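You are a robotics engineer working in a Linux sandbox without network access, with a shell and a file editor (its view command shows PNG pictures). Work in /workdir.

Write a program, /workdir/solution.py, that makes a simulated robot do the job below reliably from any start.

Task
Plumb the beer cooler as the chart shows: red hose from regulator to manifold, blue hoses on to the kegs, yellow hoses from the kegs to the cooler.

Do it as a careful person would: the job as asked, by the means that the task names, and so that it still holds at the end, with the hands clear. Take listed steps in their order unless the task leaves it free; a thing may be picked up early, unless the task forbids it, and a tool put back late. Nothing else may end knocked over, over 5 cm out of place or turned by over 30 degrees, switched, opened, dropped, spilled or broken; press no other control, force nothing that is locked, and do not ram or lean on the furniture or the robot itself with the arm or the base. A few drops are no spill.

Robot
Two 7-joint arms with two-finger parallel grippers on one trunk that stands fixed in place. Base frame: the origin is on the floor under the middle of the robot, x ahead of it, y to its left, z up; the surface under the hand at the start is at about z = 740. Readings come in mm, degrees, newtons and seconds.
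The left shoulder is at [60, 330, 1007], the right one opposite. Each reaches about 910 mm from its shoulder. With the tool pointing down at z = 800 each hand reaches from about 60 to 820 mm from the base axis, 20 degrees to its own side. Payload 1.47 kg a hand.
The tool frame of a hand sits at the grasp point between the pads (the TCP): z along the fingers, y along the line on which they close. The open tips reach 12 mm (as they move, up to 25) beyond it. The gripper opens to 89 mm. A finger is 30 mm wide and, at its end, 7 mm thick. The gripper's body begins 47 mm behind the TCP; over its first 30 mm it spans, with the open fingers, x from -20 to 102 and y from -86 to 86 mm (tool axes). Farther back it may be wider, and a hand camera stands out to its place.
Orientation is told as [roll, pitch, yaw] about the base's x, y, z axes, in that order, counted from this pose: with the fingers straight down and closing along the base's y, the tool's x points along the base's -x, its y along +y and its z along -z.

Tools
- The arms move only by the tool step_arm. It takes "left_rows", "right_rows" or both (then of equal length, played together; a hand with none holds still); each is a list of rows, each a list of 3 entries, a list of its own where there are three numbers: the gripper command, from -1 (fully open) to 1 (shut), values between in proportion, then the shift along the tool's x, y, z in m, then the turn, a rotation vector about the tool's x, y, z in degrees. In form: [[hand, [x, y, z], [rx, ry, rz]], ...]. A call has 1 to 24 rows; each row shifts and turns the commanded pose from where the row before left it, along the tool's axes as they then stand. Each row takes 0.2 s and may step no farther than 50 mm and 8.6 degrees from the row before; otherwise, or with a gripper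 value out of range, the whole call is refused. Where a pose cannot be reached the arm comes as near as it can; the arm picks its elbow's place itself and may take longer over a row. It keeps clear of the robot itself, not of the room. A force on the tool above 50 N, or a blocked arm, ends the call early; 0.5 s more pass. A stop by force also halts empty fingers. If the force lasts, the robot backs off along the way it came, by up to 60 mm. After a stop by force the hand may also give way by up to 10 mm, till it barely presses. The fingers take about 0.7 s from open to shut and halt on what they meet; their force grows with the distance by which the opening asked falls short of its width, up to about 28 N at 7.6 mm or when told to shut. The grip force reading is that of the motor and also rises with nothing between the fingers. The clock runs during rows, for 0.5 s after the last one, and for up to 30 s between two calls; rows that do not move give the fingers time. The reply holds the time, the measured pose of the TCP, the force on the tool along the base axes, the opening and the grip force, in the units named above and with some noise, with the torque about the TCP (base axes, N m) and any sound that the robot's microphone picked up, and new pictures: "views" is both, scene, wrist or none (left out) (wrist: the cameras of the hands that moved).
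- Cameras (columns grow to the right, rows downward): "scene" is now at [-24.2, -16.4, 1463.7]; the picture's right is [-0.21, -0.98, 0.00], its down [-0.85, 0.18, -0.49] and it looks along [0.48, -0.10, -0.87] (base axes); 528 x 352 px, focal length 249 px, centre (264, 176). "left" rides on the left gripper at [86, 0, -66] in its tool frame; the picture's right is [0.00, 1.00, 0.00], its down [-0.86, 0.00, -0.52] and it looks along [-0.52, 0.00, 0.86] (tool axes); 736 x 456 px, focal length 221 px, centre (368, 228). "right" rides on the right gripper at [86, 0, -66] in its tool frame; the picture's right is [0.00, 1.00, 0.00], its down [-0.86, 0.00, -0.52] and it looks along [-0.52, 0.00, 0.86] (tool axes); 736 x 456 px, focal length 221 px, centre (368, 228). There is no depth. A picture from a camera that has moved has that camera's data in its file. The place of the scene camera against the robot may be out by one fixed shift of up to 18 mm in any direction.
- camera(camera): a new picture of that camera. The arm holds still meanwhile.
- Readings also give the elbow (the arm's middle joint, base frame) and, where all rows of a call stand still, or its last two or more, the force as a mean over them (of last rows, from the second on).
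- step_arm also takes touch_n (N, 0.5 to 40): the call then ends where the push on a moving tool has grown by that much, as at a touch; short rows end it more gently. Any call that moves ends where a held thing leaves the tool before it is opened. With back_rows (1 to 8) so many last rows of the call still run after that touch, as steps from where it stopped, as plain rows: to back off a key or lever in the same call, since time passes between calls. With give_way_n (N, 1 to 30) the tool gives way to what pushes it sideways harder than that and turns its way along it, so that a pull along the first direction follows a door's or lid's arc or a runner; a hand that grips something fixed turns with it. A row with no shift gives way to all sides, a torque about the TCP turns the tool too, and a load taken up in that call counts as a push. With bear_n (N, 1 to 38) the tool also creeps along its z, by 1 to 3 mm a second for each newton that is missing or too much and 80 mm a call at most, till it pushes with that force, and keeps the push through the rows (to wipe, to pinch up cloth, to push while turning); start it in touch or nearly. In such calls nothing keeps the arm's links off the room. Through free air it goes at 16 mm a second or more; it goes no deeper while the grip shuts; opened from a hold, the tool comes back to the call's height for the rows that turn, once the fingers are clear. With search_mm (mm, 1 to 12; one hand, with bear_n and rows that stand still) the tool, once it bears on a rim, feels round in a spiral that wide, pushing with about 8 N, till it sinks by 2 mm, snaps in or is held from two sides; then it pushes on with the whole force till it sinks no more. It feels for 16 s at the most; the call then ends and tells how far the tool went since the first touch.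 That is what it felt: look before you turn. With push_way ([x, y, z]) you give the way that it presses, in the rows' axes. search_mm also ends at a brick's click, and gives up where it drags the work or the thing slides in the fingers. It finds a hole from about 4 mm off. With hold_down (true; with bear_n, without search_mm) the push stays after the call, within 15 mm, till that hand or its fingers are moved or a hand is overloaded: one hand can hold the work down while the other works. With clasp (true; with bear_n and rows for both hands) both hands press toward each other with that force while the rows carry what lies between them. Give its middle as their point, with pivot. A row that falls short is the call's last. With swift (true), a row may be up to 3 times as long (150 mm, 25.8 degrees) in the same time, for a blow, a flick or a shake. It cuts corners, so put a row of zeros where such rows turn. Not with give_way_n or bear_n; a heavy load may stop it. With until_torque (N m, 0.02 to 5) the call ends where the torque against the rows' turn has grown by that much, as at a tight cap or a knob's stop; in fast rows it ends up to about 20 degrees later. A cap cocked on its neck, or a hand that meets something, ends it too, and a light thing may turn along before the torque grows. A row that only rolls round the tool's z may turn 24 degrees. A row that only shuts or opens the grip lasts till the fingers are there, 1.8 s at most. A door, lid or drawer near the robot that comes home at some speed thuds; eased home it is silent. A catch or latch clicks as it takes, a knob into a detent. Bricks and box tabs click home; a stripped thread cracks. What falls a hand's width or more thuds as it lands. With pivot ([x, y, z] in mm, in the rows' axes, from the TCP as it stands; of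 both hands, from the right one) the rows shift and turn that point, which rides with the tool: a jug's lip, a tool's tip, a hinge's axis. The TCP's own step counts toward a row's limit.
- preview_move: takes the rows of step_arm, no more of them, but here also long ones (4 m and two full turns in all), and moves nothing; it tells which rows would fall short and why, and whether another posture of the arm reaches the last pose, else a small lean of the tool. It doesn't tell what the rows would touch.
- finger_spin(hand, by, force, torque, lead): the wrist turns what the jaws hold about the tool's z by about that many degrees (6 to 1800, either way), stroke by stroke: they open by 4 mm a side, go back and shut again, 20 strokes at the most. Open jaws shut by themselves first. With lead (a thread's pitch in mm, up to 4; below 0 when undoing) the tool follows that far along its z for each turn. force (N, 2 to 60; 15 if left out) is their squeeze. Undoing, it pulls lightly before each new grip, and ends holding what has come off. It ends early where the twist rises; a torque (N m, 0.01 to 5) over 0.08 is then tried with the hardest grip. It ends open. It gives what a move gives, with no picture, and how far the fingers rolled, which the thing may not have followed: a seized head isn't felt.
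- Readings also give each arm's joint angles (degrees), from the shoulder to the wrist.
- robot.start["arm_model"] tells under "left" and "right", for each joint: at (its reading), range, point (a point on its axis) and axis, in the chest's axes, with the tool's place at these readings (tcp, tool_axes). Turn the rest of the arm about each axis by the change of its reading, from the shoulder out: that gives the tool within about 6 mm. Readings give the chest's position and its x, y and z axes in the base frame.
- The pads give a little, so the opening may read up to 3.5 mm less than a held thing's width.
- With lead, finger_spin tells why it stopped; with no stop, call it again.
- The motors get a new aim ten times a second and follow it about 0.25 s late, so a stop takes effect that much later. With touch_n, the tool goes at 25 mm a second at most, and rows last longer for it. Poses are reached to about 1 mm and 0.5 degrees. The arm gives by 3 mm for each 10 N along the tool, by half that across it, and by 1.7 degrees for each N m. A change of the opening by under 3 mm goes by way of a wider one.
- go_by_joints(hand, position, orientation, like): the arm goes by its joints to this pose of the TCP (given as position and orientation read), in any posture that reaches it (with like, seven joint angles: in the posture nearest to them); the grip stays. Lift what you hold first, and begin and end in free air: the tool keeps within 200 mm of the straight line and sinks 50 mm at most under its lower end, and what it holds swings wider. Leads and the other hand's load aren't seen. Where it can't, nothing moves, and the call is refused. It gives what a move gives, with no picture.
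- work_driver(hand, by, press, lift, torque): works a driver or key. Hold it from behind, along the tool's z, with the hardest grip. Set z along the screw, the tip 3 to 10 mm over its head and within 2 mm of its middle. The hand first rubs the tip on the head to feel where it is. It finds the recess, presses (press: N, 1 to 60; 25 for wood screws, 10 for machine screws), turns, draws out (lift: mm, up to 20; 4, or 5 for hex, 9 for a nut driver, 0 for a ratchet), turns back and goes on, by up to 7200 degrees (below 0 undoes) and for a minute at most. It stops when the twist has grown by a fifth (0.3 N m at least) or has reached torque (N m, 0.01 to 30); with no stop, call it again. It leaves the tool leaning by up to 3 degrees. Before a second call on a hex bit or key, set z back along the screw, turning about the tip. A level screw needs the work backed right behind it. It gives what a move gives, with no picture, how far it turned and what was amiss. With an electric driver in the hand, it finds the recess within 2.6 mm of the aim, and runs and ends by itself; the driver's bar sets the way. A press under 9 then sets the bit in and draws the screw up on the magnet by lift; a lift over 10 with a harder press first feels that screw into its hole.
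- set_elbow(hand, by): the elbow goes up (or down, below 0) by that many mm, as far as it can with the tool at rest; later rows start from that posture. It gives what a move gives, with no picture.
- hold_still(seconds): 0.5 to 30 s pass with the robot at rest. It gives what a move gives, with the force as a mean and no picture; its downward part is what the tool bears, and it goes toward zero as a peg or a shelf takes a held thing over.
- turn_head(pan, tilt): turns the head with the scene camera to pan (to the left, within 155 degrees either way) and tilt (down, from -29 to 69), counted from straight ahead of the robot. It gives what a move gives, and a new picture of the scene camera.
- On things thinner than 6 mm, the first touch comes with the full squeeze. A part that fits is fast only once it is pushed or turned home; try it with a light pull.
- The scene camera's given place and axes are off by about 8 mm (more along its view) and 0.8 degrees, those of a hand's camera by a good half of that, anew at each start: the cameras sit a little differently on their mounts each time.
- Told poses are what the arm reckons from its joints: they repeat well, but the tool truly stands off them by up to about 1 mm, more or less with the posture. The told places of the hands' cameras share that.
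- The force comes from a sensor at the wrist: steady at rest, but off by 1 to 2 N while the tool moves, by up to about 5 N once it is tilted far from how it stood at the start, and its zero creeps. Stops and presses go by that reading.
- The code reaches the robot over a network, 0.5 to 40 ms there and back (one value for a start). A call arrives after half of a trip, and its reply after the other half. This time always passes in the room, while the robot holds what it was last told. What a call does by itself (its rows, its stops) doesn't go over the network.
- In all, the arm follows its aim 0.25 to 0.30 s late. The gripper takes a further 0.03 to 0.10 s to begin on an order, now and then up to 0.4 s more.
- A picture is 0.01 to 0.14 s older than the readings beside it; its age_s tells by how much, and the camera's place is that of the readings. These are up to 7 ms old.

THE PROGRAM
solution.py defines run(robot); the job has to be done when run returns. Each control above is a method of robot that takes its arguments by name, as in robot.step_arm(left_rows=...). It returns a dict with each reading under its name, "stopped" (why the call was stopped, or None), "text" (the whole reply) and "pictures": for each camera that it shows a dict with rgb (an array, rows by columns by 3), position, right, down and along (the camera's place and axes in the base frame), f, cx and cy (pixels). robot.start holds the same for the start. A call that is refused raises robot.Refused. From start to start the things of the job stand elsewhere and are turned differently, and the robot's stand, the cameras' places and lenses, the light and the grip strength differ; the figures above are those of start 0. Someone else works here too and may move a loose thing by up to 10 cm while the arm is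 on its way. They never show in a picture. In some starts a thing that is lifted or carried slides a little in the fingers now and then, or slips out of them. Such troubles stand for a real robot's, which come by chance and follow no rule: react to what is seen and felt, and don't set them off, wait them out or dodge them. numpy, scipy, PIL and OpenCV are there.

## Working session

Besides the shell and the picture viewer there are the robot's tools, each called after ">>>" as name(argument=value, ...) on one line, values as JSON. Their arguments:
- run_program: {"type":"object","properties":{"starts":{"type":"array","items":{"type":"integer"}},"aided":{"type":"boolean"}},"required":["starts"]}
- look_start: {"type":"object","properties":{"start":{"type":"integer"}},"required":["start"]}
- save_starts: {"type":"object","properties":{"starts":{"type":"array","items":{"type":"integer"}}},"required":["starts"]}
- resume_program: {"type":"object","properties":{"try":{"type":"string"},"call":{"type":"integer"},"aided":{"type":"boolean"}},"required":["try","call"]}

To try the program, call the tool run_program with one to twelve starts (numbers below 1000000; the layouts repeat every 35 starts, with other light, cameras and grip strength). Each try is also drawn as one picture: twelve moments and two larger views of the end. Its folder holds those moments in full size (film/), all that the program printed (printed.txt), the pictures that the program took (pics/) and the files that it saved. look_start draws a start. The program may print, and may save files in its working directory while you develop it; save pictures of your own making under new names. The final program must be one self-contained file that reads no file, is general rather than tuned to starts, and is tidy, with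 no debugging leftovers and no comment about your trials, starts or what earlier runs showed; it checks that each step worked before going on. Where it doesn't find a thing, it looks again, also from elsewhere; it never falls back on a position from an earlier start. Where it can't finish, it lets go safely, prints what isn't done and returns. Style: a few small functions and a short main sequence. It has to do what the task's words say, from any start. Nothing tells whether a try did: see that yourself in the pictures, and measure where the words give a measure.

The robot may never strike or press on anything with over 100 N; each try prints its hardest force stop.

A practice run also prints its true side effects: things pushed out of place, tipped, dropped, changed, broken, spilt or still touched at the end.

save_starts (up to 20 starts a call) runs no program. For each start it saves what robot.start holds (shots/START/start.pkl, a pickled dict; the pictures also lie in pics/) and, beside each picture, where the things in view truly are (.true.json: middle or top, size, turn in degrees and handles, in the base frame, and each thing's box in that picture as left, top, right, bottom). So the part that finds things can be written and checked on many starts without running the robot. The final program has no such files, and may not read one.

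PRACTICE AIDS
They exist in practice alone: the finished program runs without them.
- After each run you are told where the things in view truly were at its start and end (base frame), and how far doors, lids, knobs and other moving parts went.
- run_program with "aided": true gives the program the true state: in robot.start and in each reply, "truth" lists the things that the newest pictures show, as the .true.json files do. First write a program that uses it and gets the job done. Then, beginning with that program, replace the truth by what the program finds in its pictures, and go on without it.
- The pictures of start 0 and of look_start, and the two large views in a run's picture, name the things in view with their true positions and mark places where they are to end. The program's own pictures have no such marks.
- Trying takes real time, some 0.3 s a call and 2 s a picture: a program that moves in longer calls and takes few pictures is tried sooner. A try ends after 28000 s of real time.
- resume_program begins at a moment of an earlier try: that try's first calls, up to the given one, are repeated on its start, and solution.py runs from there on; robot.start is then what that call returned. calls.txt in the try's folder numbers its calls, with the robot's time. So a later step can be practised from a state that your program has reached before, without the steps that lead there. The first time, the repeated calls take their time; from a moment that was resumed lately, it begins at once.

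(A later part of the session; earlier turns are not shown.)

```bash
cd /workdir && cat p2_vision.py
```

```text
# ---------------------------------------------------------------- pictures

TOOL_IN_CAMERA = inv(np.array([[0, -.856, -.517, 86.4], [1, 0, 0, 0],
                               [0, -.517, .856, -66.4], [0, 0, 0, 1]]))


def tints(rgb):
    """How much each pixel has of each colour, from 0 to 1, whatever the light and the blur."""
    image = rgb.astype(np.float32)
    light = image.min(axis=2)
    r, g, b = np.moveaxis(image / np.median(image[light >= np.quantile(light, .7)], axis=0), 2, 0)
    hues = {"red": r - g - 1.5 * (g - b).clip(0), "blue": np.minimum(b - r, 2.5 * (b - g)),
            "yellow": np.minimum(r, g) - b - (r - 1.4 * g + .4 * b).clip(0),
            "orange": np.minimum(1.2 * (r - 1.3 * g), 3 * (g - b)), "green": np.minimum(g - r, 4 * (g - b))}
    maps, brightness = {}, (np.max([r, g, b], 0) + .25).clip(.8)
    for name, hue in hues.items():
        tint = cv2.morphologyEx(hue / brightness - .08, cv2.MORPH_CLOSE, np.ones((3, 3)))
        maps[name] = (1.25 * tint / cv2.dilate(tint, np.ones((7, 7))).clip(.25) - .1).clip(0, 1)
    return maps


class Camera:
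    """A hand camera at the moment of a picture, with its mounting error taken out."""

    def __init__(self, picture, frame=np.eye(4), mount=np.eye(4)):
        told = np.eye(4)
        told[:3] = np.column_stack([picture[k] for k in ("right", "down", "along", "position")])
        self.picture, self.tool = picture, frame @ told @ TOOL_IN_CAMERA
        self.place, self.inward = place_of(frame @ told @ mount), inv(frame @ told @ mount)

    def pixel_size(self, points):
        return transform(self.inward, points)[..., 2] / self.picture["f"]

    def pixels(self, points):
        local = transform(self.inward, points)
        centre = np.array([self.picture["cx"], self.picture["cy"]]) - .5
        return local[..., :2] / local[..., 2:].clip(1) * self.picture["f"] + centre

    def rays(self, columns, rows):
        local = [columns + .5 - self.picture["cx"], rows + .5 - self.picture["cy"],
                 np.full(len(rows), self.picture["f"])]
        return np.column_stack(local) @ self.inward[:3, :3]

    def sample(self, image, points, outside=0):
        """The image's values where the points appear in it."""
        pixels = self.pixels(points).clip(-9, 9999).astype(np.float32)
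        values = cv2.remap(image, pixels.reshape(-1, *pixels.shape[-2:]), None, cv2.INTER_LINEAR,
                           borderValue=outside)
        return values.reshape(pixels.shape[:-1])

    def uncovered(self, solids, frame=np.eye(4)):
        """A mask that is 0 where the solids appear and 1 elsewhere."""
        mask = np.ones(self.picture["rgb"].shape[:2], np.float32)
        for low, high, radius in solids:
            ring = [radius * pose(turn=(0, 0, yaw))[:3, 0] for yaw in range(0, 360, 20)]
            points = (lattice((low, high, 0))[:, None] + ring).reshape(-1, 3)
            outline = self.pixels(transform(frame, points)).round().astype(np.int32)
            cv2.fillConvexPoly(mask, cv2.convexHull(outline), 0)
        return cv2.erode(mask, np.ones((3, 3)))


class View(Camera):
    """A picture with, for each hose colour, where it shows and where it could be told."""

    def __init__(self, picture, frame, mount, gap):
        super().__init__(picture, frame, mount)
        self.tint = tints(picture["rgb"])
        free = self.uncovered(gripper_solids(gap)[:8], self.tool)
        free[int(self.pixels(transform(self.tool, (20, 0, -47)))[1]):] = 0
        alike = {"red": ["keg 2"], "blue": [], "yellow": ["keg 1", "regulator"]}
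        self.known, self.unhidden, self.shown, self.width = {}, {}, {}, {}
        for colour, names in alike.items():
            other = np.max([self.tint[name] for name in CHART if name != colour], 0)
            shown = np.maximum(np.tanh(2.5 * cv2.GaussianBlur(self.tint[colour], (0, 0), 1)), .6 * other)
            self.known[colour] = free * self.uncovered([FIXTURES[name] for name in names])
            self.unhidden[colour] = self.known[colour] * (1 - other)
            self.shown[colour] = .75 + self.known[colour] * (shown - .75)
            self.width[colour] = cv2.distanceTransform(np.uint8(self.tint[colour] > .5), cv2.DIST_L2, 5)
        self.open = self.uncovered([solid for name, solid in FIXTURES.items() if name != "chart"])

    def hidden(self, points):
        """1 where the points lie behind or under the equipment."""
        return ((points[..., 0] > -5) | (points[..., 2] < 20)) * (1 - self.sample(self.open, points))

    def support(self, colour, points):
        """Near 1 where a hose of this colour shows at the points, near 0 where none can be."""
        return np.maximum(self.sample(self.shown[colour], points, .75), .7 * self.hidden(points))

    def radius(self, colour, points):
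        """How far this colour reaches all round the points; infinite where that cannot be told."""
        told = (self.sample(self.known[colour], points) > .9) & (self.hidden(points) * (points[..., 2] < 20) < .1)
        return np.where(told, self.sample(self.width[colour], points) * self.pixel_size(points), np.inf)


# ---------------------------------------------------------------- finding the equipment

def dark_spots(rgb):
    """High near small round dark spots, such as the sockets."""
    grey, best = np.log(rgb.max(axis=2).astype(np.float32) + 15), 0
    for size in (1.5, 2.5, 4):
        smooth = cv2.GaussianBlur(grey, (0, 0), size)
        xx, yy, xy = (cv2.Sobel(smooth, -1, *d) * size ** 2 / 4 for d in ((2, 0), (0, 2), (1, 1)))
        best = np.maximum(best, (xx + yy) / 2 - np.hypot((xx - yy) / 2, xy))
    return cv2.GaussianBlur(cv2.dilate((5 * best).clip(0, 1), np.ones((7, 7))), (0, 0), 2)


def rough_rig(pictures):
    """The equipment's [x, y, z, yaw] in the base frame."""
    marks = {"spots": list(SOCKETS.values()),
             "yellow": [(12, y, z) for y in (-42, 42) for z in (60, 90)] + [(10, 350, 76)],
             "orange": [(12, y, z) for y in (-212, -128) for z in (60, 90)],
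             "green": [(50, y, z) for y in (-450, -300) for z in (110, 190)]}
    places = np.stack(np.meshgrid(np.arange(350., 800, 4), np.arange(-300., 300, 4)), -1)
    places = np.insert(places, 2, TABLE_HEIGHT, axis=2).reshape(-1, 1, 3)
    seen = [(Camera(p), dict(tints(p["rgb"]), spots=dark_spots(p["rgb"]))) for p in pictures]
    best, rig = 1.2, None
    for yaw in np.arange(-12, 12.1, 1.5):
        score = sum(camera.sample(maps[name], places + transform(pose(turn=(0, 0, yaw)), points)).mean(1)
                    for camera, maps in seen for name, points in marks.items()) / len(seen)
        if score.max() > best:
            best, rig = score.max(), np.append(places[score.argmax(), 0], yaw)
    if rig is None:
        raise Trouble("the equipment is not in sight")
    return rig


def find_hole(camera, socket, reach):
    """The pixel of the hole within reach mm of where the socket is expected, or None."""
    def face(half):
        z, y = np.mgrid[-3 * half:3 * half + 1, -3 * half:3 * half + 1] / 3
        return np.stack([0 * y, y, z], -1)
    disc = cv2.GaussianBlur((norm(face(8), axis=-1) > 3.6).astype(np.float32), (0, 0), 2.5)
    patch = camera.sample(camera.picture["rgb"].mean(2, np.float32), face(reach + 8) + socket)
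    match = cv2.matchTemplate(patch, disc, cv2.TM_CCOEFF_NORMED)
    if patch.std() < 2 or match[2:-2, 2:-2].max() < max(.8, match.max()):
        return None
    peak = (match - match.max() + .03).clip(0)
    return camera.pixels(socket + np.tensordot(peak, face(reach)) / peak.sum())


def fit_rig(shots, rig):
    """Fits the equipment's place and both camera mounts to the holes in (hand index, picture).

    Returns the base's pose in the equipment's frame and the mounts.
    """
    def unpack(v):
        return inv(pose(v[:3], (0, 0, v[3]))), [pose(m[:3], m[3:]) for m in v[4:].reshape(2, 6)]

    def cameras(v):
        frame, mounts = unpack(v)
        return [Camera(picture, frame, mounts[hand]) for hand, picture in shots]

    def errors(v):
        expected = [camera.pixels(sockets) for camera in cameras(v)]
        return np.concatenate([expected[i][j] - pixel for i, j, pixel in holes] + [.3 * (v - start) / spread])

    sockets = np.array(list(SOCKETS.values()), float)
    values = start = np.append(rig, np.zeros(12))
    spread = np.array([20, 20, .5, 3] + 2 * [6, 6, 6, .5, .5, .5])
    for reach in (18, 10, 5):
        holes = [(i, j, pixel) for i, camera in enumerate(cameras(values))
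                 for j, socket in enumerate(sockets)
                 if (pixel := find_hole(camera, socket, reach)) is not None]
        values = least_squares(errors, values, loss="soft_l1", f_scale=.5).x
    misses = norm(errors(values)[:2 * len(holes)].reshape(-1, 2), axis=1)
    good = [(shots[i][0], j) for (i, j, _), miss in zip(holes, misses) if miss < 1]
    enough = all(sum(hand == side for hand, _ in good) >= 15 for side in (0, 1))
    if not enough or len({j for _, j in good}) < len(sockets):
        raise Trouble("the sockets are not all in sight")
    return unpack(values)


# ---------------------------------------------------------------- finding hoses and plugs

def ridge_rays(view, colour):
    """Downward rays through the middle lines of all that has this colour."""
    width = view.width[colour]
    ridge = (width > 1) & (width > cv2.dilate(width, np.ones((3, 3))) - .3)
    rows, columns = np.nonzero(ridge * view.known[colour])
    _, spaced = np.unique(rows // 3 * 999 + columns // 3, return_index=True)
    rays = view.rays(columns[spaced], rows[spaced])
    return rays[unit(rays)[:, 2] < -.3]


def ridge_points(view, views, colour):
    """Points [x, y, z, radius] on one view's ridge rays, at the heights where the other views agree."""
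    heights, rays = np.arange(3., 215, 2), ridge_rays(view, colour)
    if not len(rays):
        return np.empty((0, 4))
    points = view.place + rays[:, None] * ((heights - view.place[2]) / rays[:, 2:])[..., None]
    radii = np.array([other.radius(colour, points) for other in views])
    known, own = radii < np.inf, view.sample(view.width[colour], points) * view.pixel_size(points)
    agreed = np.where(known, (radii / own.clip(2)).clip(0, 1), .7)
    score = (agreed.mean(0) + agreed.min(0)) / 2 - .1 * (heights / 20).clip(0, 1)
    score[(known.sum(0) < 2) | (points[..., 0] > 120)] = 0
    best = np.arange(len(rays)), score.argmax(1)
    radius = (np.sort(radii, 0)[1][best] - .7).clip(HOSE_RADIUS, BARREL_RADIUS)
    return np.column_stack([points[best], radius])[score[best] > .5]


def hose_cloud(views, colour):
    """Points [x, y, z, radius] along the hoses and plugs of this colour."""
    cloud = np.vstack([ridge_points(view, views, colour) for view in views])
    cloud = cloud[(distance_to(FIXTURES.values(), cloud[:, :3]) > 2) & (cloud[:, 0] > TABLE_EDGE - 50)]
    return cloud[cKDTree(cloud[:, :3]).query_ball_point(cloud[:, :3], 6, return_length=True) >= 3]


def draw_plugs(view, plugs, rays):
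    """For each plug pose, the colour that it would show along the rays, and its surroundings."""
    centre, axis = plugs[:, None, :3, 3] - view.place, plugs[:, None, :3, 0]
    cosine = (axis * rays).sum(-1).clip(-.99, .99)
    sine = np.sqrt(1 - cosine ** 2)
    across = abs((np.cross(centre, axis) * rays).sum(-1)) / sine
    along = (cosine * (centre * rays).sum(-1) - (centre * axis).sum(-1)) / sine ** 2
    blur = 1 + 2 * view.pixel_size(centre + view.place).clip(0)

    def cover(back, front, radius):
        ends = (np.minimum(along - back, front - along) * sine
                + np.sqrt((radius ** 2 - across ** 2).clip(0)) * abs(cosine))
        return (ends / blur + .5).clip(0, 1) * ((radius - across) / blur + .5).clip(0, 1)

    hose, collar = cover(TAIL - 25, TAIL, HOSE_RADIUS), cover(TAIL, BARREL_BACK, 5)
    barrel, pin = cover(BARREL_BACK, BARREL_FRONT, BARREL_RADIUS), cover(BARREL_FRONT, TIP, PIN_RADIUS)
    from_front = (barrel + (1 - barrel) * hose * (1 - collar)) * (1 - pin)
    from_behind = hose + (1 - hose) * barrel * (1 - collar)
    return (np.where(cosine < 0, from_front, from_behind),
            np.maximum(cover(TAIL - 22, TIP, 7), cover(BARREL_BACK - 5, BARREL_FRONT + 5, 12)))


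def plug_rays(view, plugs):
    """For each plug pose, rays from the camera that cover it evenly."""
    along, across = np.mgrid[-48:31:1.5, -12:12.1:1.5].reshape(2, -1, 1)
    centre, axis = plugs[:, None, :3, 3] - view.place, plugs[:, None, :3, 0]
    return unit(centre + along * axis + across * unit(np.cross(centre, axis)))


def compare(view, colour, plugs, rays, others=()):
    """The colour drawn less the colour seen along the rays, and how much each ray counts."""
    drawing, weight = draw_plugs(view, plugs, rays)
    for other in others:
        drawing = 1 - (1 - drawing) * (1 - draw_plugs(view, other.reshape(-1, 4, 4), rays)[0])
    points = view.place + 100 * rays
    weight = weight * np.maximum(view.sample(view.open, points), plugs[:, 2, 3:] > 20)
    return drawing - view.sample(view.tint[colour], points), weight * view.sample(view.unhidden[colour], points)


def misfit(views, colour, plugs, others=(), excess=1):
    """For each pose, near 0 if the views show a plug there and about 1 if they show nothing.

    With excess 0, more of the colour beside the plug is not held against it.
    """
    plugs = np.array(plugs)
    errors, weights = np.concatenate([compare(view, colour, plugs, plug_rays(view, plugs), others)
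                                      for view in views], -1)
    return (2.5 * (weights * errors.clip(-excess) ** 2).sum(1) + 20) / (weights.sum(1) + 20)


def fit_plug(views, colour, guess, others=(), spread=(20, 20, 20, 10, 60)):
    """The plug pose that matches the views, near the guess by [x, y, z, pitch, yaw] of spread."""
    values, steps, over_table = np.zeros(5), np.diag([.3, .3, .3, 1, 1]), guess[0, 3] > TABLE_EDGE
    for _ in range(12):
        trials = np.vstack([values, values + steps])
        plugs = np.array([guess @ pose(v[:3], (0, *v[3:])) for v in trials])
        errors, weights = np.concatenate([compare(view, colour, plugs, plug_rays(view, plugs[:1]), others)
                                          for view in views], -1)
        sunk = (BARREL_RADIUS - plugs[:, 2, 3:] - plugs[:, 2, :1] * (BARREL_BACK, BARREL_FRONT)).clip(0)
        now, *nudged = np.hstack([errors * np.sqrt(weights[0]), trials / spread, sunk * over_table])
        change = np.linalg.lstsq((nudged - now).T / steps.diagonal(), -now, rcond=None)[0]
        values += change
        if norm(change / steps.diagonal()) < .15:
            break
    return guess @ pose(values[:3], (0, *values[3:]))


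def upright(place, axis):
    """The pose without roll whose x lies along the axis."""
    return pose(place, (0, -np.degrees(np.arcsin(unit(axis)[2])), bearing(axis)))


def home_pose(socket):
    return pose(np.subtract(SOCKETS[socket], (BARREL_FRONT, 0, 0)))


def core(plug):
    """Points along the axis of a plug's barrel."""
    return transform(plug, [(x, 0, 0) for x in range(-12, 13, 4)])


def balls(plug):
    """A plug's collar, barrel and pin as balls [x, y, z, radius]."""
    parts = {5: (-22, -17), BARREL_RADIUS: (-9, -4.5, 0, 4.5, 9), PIN_RADIUS: (18, 22, 26)}
    return np.array([(*transform(plug, (x, 0, 0)), radius) for radius, places in parts.items() for x in places])


def overlap(plug, others):
    own = balls(plug)
    return any((own[:, 3:] + other[:, 3] - cdist(own[:, :3], other[:, :3])).max() > 6
               for other in map(balls, others))


def fit_group(views, colour, plugs):
    """Fits one plug, or two that touch: the misfit of the worse one and their poses."""
    for _ in range(len(plugs) ** 2):
        plugs = [*plugs[1:], fit_plug(views, colour, plugs[0], plugs[1:])]
    error = misfit(views, colour, plugs, [np.array(plugs[::-1])] if plugs[1:] else []).max()
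    return error + overlap(plugs[0], plugs[1:]), plugs


def thick_places(views, colour, cloud):
    """Places, in the cloud or on the table, where this colour is thicker than a hose."""
    table = np.stack(np.mgrid[TABLE_EDGE - 50:100:2, -500:520:2, BARREL_RADIUS:BARREL_RADIUS + 1], -1)[:, :, 0]
    radii = np.nan_to_num([view.radius(colour, table) for view in views], posinf=0)
    on_table = np.dstack([table, np.sort(radii, 0)[-2].clip(0, 8.5) - .7]).reshape(-1, 4)
    points, places = np.vstack([cloud, on_table]), []
    for point in sorted(points[points[:, 3] > 5.3], key=lambda point: -point[3]):
        if len(places) < 30 and all(norm(point[:3] - place) > 8 for place in places):
            places.append(point[:3])
    return places


def plug_candidates(views, colour, cloud):
    """Single plugs fitted at the thick places, and pairs where one fits poorly."""
    turns = np.array([pose(turn=(0, pitch, yaw)) for pitch in (0, -30, 30, 60) for yaw in range(0, 360, 24)])
    fits = []
    for place in thick_places(views, colour, cloud):
        guesses = pose(place) @ turns
        fits.append(fit_group(views, colour, [guesses[misfit(views, colour, guesses).argmin()]]))
        if .16 < fits[-1][0] < .6:
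            twins = np.array([guesses @ pose((0, side * BARREL_RADIUS, 0)) for side in (-1, 1)])
            fits += [fit_group(views, colour, twins[:, i])
                     for i in misfit(views, colour, twins[0], twins[1:]).argsort()[:4]]
    return [plug for error, plugs in sorted(fits, key=lambda fit: fit[0]) if error < .36 for plug in plugs]


def find_plugs(views, colour, cloud, seated):
    """The poses of the plugs of this colour other than the seated ones, the clearest first."""
    plugs = list(seated)
    for plug in plug_candidates(views, colour, cloud):
        if len(plugs) < len(sockets_of(colour)) and not overlap(plug, plugs):
            plugs.append(plug)
    for i in range(len(seated), len(plugs)):
        plugs[i] = settled(views, colour, plugs[i], beside(plugs[i], plugs))
    return plugs[len(seated):]


def settled(views, colour, plug, others):
    """The plug's pose: the way round that has a hose behind it, and flat on the table if that fits too."""
    ways = [fit_plug(views, colour, plug @ pose(turn=(0, 0, yaw)), others) for yaw in (0, 180)]
    costs = 60 * misfit(views, colour, ways, others) + [trace(views, colour, way)[1][0] for way in ways]
    place, axis = ways[costs.argmin()][:3, [3, 0]].T
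    flat = upright((*place[:2], BARREL_RADIUS), axis * (1, 1, 0))
    poses = [fit_plug(views, colour, flat, others, spread=(20, 20, .01, .01, 60)), upright(place, axis)]
    return poses[np.argmin(misfit(views, colour, poses, others) + (0, .03))]


def beside(plug, plugs):
    return [other for other in plugs if 5 < apart(plug, other) < 60]


def sockets_of(colour):
    return [socket for line in CHART[colour] for socket in line]


def best_of_each_branch(points, headings, costs):
    """The indices of the ends worth following: cheap ones, no two alike, not too many in one place."""
    order = costs.argsort()
    cells = (points + 9 * headings) // 3 @ (1, 1e3, 1e6) + points // 6 @ (1e9, 1e11, 1e13)
    order = order[np.sort(np.unique(cells[order], return_index=True)[1])]
    places = points[order] // 30 @ (1, 1e3, 0)
    grouped = places.argsort(kind="stable")
    rivals = np.arange(len(order)) - np.searchsorted(places[grouped], places[grouped])
    return order[np.sort(grouped[np.argsort(costs[order[grouped]] + rivals / 20)[:1000]])]


def trace(views, colour, plug, share=.5):
    """Follows a share of the hose from a plug by beam search: the paths, best first, and their costs.

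    The hose may bend sharply only near its middle.
    """
    step, length = 6, HOSE_LENGTH[colour]
    paths, costs = transform(plug, [[(TAIL + step, 0, 0), (TAIL, 0, 0)]]), np.zeros(1)
    for gone in np.arange(0, share * length, step):
        heading = unit(paths[:, -1] - paths[:, -2])[:, None]
        options = unit(heading + RANDOM.normal(size=(len(paths), 16, 3)) * np.linspace(0, .35, 16)[:, None])
        points = paths[:, -1:] + step * options
        gaps = 1 - np.array([view.support(colour, points) for view in views])
        bends = np.interp(abs(gone - length / 2), (30, 80), (1, 5)) * np.square(options - heading).sum(-1)
        sunk = .1 * (HOSE_RADIUS - points[..., 2]).clip(0, 3)
        total = (costs[:, None] + gaps.mean(0) + gaps.max(0) ** 2 + bends + sunk).ravel()
        keep = best_of_each_branch(points.reshape(-1, 3), options.reshape(-1, 3), total)
        paths = np.concatenate([paths[keep // 16], points.reshape(-1, 1, 3)[keep]], 1)
        costs = total[keep]
    return paths, costs


def join(half, other):
    """The cost and the path of the best hose that two traced halves make."""
    (paths, costs), (other_paths, other_costs) = half, other
    total = (costs[:, None] + other_costs + cdist(paths[:, -1], other_paths[:, -1]) / 6
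             + cdist(paths[:, -1] - paths[:, -2], other_paths[:, -2] - other_paths[:, -1]) / 3)
    i, j = np.unravel_index(total.argmin(), total.shape)
    return total[i, j], np.vstack([paths[i], other_paths[j, -2::-1]])
```

```bash
cd /workdir && cat t_plan.py; OMP_NUM_THREADS=1 F=2 python3 t_plan.py 021_start89 0 1 8 9 13 15 20 21 28 2>&1 | tail -30
```

```text
from off import *
from multiprocessing import Pool
cv2.setNumThreads(1)
exec(open('p3_hand.py').read()+open('p4_act.py').read())
V=len(sys.argv)>2 and sys.argv[2].isdigit() and len(sys.argv)==3
def note(*a):
    if V: print(*[place_of(x) if isinstance(x,np.ndarray) and x.shape==(4,4) else x for x in a])
from story import top
class R:
    start=pickle.load(open('shots/0/start.pkl','rb'))
    def preview_move(s,**k): return {'text':''}
Hand.park=lambda s,p=0:None
def one(a):
    run,k,col,ps,T,pairs=a; vs=[view(p) for p in ps]; t=time.time()
    hands=[Hand(R(),s) for s in ('left','right')]
    for h in hands: h.aim=tool((290,480*h.sign,1030),(0,0,180)); h.last_joint=20; h.reframe(ps[0]['frame'],np.eye(4))
    L=open(f'runs/{run}/log.txt').read().split('SURVEY')[:k+1]
    sc=Scene(vs,col,{m[1] for t_ in L if 'HEARD snap' in t_ and (m:=re.search(r'\n== \w+ \w+ (.*?) INSERT',t_))})
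    s=.55; y1=120 if col=='yellow' else 440; im=top(vs[0],y1=y1,y0=y1-600,x0=-360,x1=80,s=s).copy(); px=lambda p:(int((y1-p[1])*s),int((80-p[0])*s))
    try:
        h,act,g=plan(hands,sc,choices(sc,[],int(os.environ.get("F",0)))); spot=None if act.func is plug_in else act.args[0]; lab=f'{h.side[0]} {act.func.__name__} {g.opening} {g.job.socket}'
        cv2.polylines(im,[np.array([px(p) for p in g.job.path])],False,(255,255,255),1)
        for at,c in ((g.target@g.hold,(0,255,0)),(spot,(255,0,255))):
            if at is not None: cv2.circle(im,px(place_of(at)),6,c,1); cv2.line(im,px(place_of(at)),px(transform(at,(50,0,0))),c,1)
    except Trouble as e: lab=str(e)
    cv2.putText(im,f'{run[9:]} {k} {lab} {time.time()-t:.0f}s',(2,12),0,.42,(255,0,255),1)
    print(run[9:],k,lab,end=' | ',flush=True)
    return im,'draw_out' not in lab
S=list(surveys([os.path.basename(d) for d in sorted(glob.glob('runs/'+sys.argv[1]+('' if sys.argv[2:] else '*')))]))
if sys.argv[2:]: S=[x for x in S if str(x[1]) in sys.argv[2:]]
else: S=[x for x,y in zip(S,[None]+S) if (y is None or x[4].shape!=y[4].shape or norm(x[4].sum(0)-y[4].sum(0))>6) and (x[4][:,2]<40).sum() in (2,4)]
Rs=Pool(2).map(one,S,1); print(len(Rs)); mont([im for im,plain in Rs if not plain or sys.argv[2:]][:30],'v/m.png',5 if len(Rs)>4 else len(Rs))
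89 1 l plug_in 28 regulator | 89 0 l plug_in 22 regulator | 89 9 l plug_in 28 manifold GAZ 2 | 89 8 r plug_in 28 keg 2 GAZ | 89 15 r plug_in 28 keg 1 BIERE | 89 13 r lay_aside 20 keg 1 BIERE | 89 20 l lay_aside 20 cooler 2 | 89 28 r plug_in 28 cooler 2 | 89 21 r lay_aside 16 keg 2 BIERE | 9
```

>>> run_program(starts=[90,92])

```text
start 90: the program ran to its end; ended at 917 s after 362 calls; force stops 0; side effects: none; picture: runs/023_start90/film.png
truly, at the start (base frame, mm): red hose middle [460.0, 190.0, 744.0]; red hose plug middle [391.0, 93.0, 749.0], turned 6.0 degrees; red hose plug middle [424.0, 69.0, 748.0], turned 27.0 degrees; blue hose middle [346.0, 125.0, 744.0]; blue hose plug middle [393.0, -12.0, 748.0], turned 135.0 degrees; blue hose plug middle [434.0, -8.0, 748.0], turned 165.0 degrees; blue hose middle [221.0, 279.0, 744.0]; blue hose plug middle [252.0, 123.0, 748.0], turned -174.0 degrees; blue hose plug middle [292.0, 137.0, 748.0], turned 103.0 degrees; yellow hose middle [418.0, -280.0, 744.0]; yellow hose plug middle [352.0, -136.0, 748.0], turned 42.0 degrees; yellow hose plug middle [392.0, -124.0, 748.0], turned 141.0 degrees; yellow hose middle [248.0, -171.0, 744.0]; yellow hose plug middle [224.0, -14.0, 748.0], turned 26.0 degrees; yellow hose plug middle [266.0, -13.0, 748.0], turned 125.0 degrees
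truly, at the end (base frame, mm): red hose middle [371.0, 285.0, 768.0]; red hose plug middle [488.0, 245.0, 790.0], turned -90.0 degrees; red hose plug middle [488.0, 350.0, 790.0], turned 95.0 degrees; blue hose middle [405.0, -27.0, 826.0]; blue hose plug middle [488.0, 145.0, 790.0], turned 90.0 degrees; blue hose plug middle [516.0, -146.0, 928.0], turned 92.0 degrees; blue hose middle [369.0, 75.0, 819.0]; blue hose plug middle [516.0, 24.0, 928.0], turned 101.0 degrees; blue hose plug middle [488.0, 195.0, 790.0], turned 90.0 degrees; yellow hose middle [386.0, -161.0, 821.0]; yellow hose plug middle [516.0, -24.0, 928.0], turned 89.0 degrees; yellow hose plug middle [488.0, -341.0, 790.0], turned 90.0 degrees; yellow hose middle [375.0, -270.0, 814.0]; yellow hose plug middle [516.0, -194.0, 928.0], turned 81.0 degrees; yellow hose plug middle [488.0, -409.0, 790.0], turned 90.0 degrees
All five hoses are plugged in as the chart shows.

start 92: the program ran to its end; ended at 1297 s after 495 calls; force stops 0; side effects: none; picture: runs/023_start92/film.png
truly, at the start (base frame, mm): red hose middle [400.0, 213.0, 744.0]; red hose plug middle [418.0, 90.0, 748.0], turned 60.0 degrees; red hose plug middle [458.0, 103.0, 748.0], turned 166.0 degrees; blue hose middle [308.0, 315.0, 744.0]; blue hose plug middle [305.0, 157.0, 748.0], turned 31.0 degrees; blue hose plug middle [347.0, 162.0, 748.0], turned 43.0 degrees; blue hose middle [260.0, 236.0, 744.0]; blue hose plug middle [258.0, 81.0, 748.0], turned 143.0 degrees; blue hose plug middle [300.0, 80.0, 748.0], turned 165.0 degrees; yellow hose middle [449.0, -229.0, 744.0]; yellow hose plug middle [352.0, -104.0, 749.0], turned 132.0 degrees; yellow hose plug middle [388.0, -83.0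, 748.0], turned 139.0 degrees; yellow hose middle [314.0, -162.0, 744.0]; yellow hose plug middle [316.0, -22.0, 748.0], turned 69.0 degrees; yellow hose plug middle [356.0, -8.0, 748.0], turned 164.0 degrees
truly, at the end (base frame, mm): red hose middle [370.0, 347.0, 768.0]; red hose plug middle [488.0, 295.0, 790.0], turned -94.0 degrees; red hose plug middle [488.0, 400.0, 790.0], turned 88.0 degrees; blue hose middle [386.0, 31.0, 808.0]; blue hose plug middle [516.0, -96.0, 927.0], turned -97.0 degrees; blue hose plug middle [488.0, 195.0, 790.0], turned 90.0 degrees; blue hose middle [385.0, 101.0, 822.0]; blue hose plug middle [516.0, 74.0, 928.0], turned 92.0 degrees; blue hose plug middle [488.0, 245.0, 790.0], turned 91.0 degrees; yellow hose middle [388.0, -111.0, 818.0]; yellow hose plug middle [516.0, 26.0, 928.0], turned -79.0 degrees; yellow hose plug middle [488.0, -291.0, 790.0], turned 90.0 degrees; yellow hose middle [390.0, -198.0, 818.0]; yellow hose plug middle [516.0, -144.0, 928.0], turned 80.0 degrees; yellow hose plug middle [488.0, -359.0, 790.0], turned 91.0 degrees
Looking again for yellow: something is under the fingers.
Looking again for yellow: something is under the fingers.
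All five hoses are plugged in as the chart shows.
```

View /workdir/runs/023_start92/film.png

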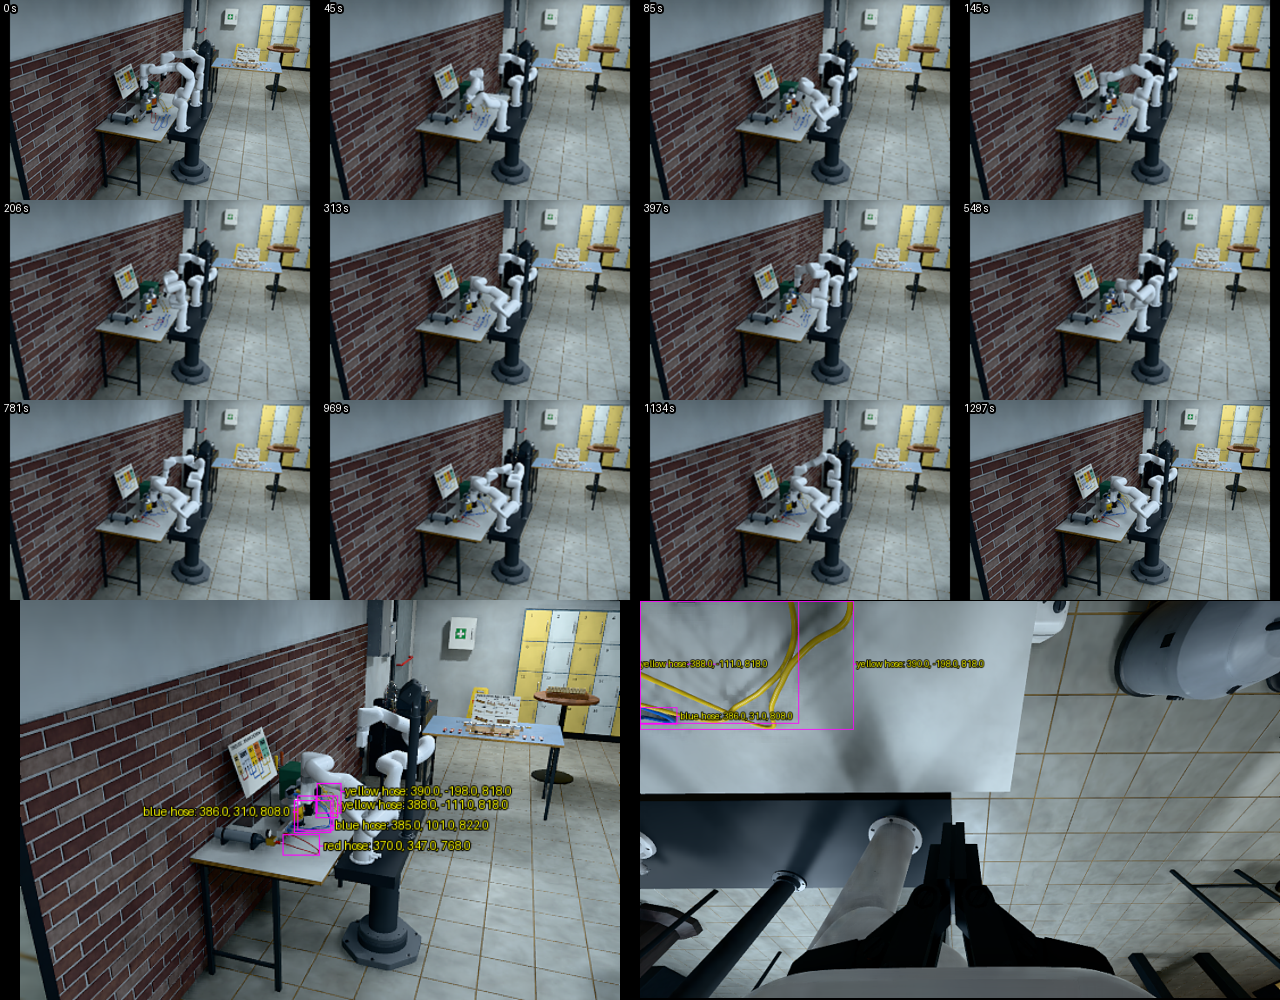

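```bash
cd /workdir && cp solution.py v/sol_023.py && md5sum solution.py && head -c 600 runs/023_start92/calls.txt; ls runs/023_start92; grep -n -i -E 'note|debug|start [0-9]|open\(' solution.py | head
```

```text
22ed21a0d0964044bf11581b4ab3ee1e  solution.py
1 6.0 s step_arm
2 6.9 s step_arm
3 10.8 s go_by_joints
4 16.8 s step_arm
5 17.7 s step_arm
6 21.6 s go_by_joints
7 27.0 s step_arm
8 27.9 s step_arm
9 28.7 s step_arm
10 31.1 s step_arm
11 31.8 s step_arm
12 33.0 s step_arm
13 33.7 s step_arm
14 35.5 s step_arm
15 36.2 s step_arm
16 37.9 s step_arm
17 38.7 s step_arm
18 40.0 s step_arm
19 40.8 s step_arm
20 42.7 s step_arm
21 43.5 s step_arm
22 44.8 s step_arm
23 47.7 s step_arm
24 48.6 s go_by_joints
25 54.0 s step_arm
26 54.9 s step_arm
27 55.6 s step_arm
28 58.0 s step_arm
29 58.7 s step_arm
30 59.9 s step_arm
31 60.6 s step_arm
32 62.4 s calls.txt
film
film.png
pics
printed.txt
solution.py
```

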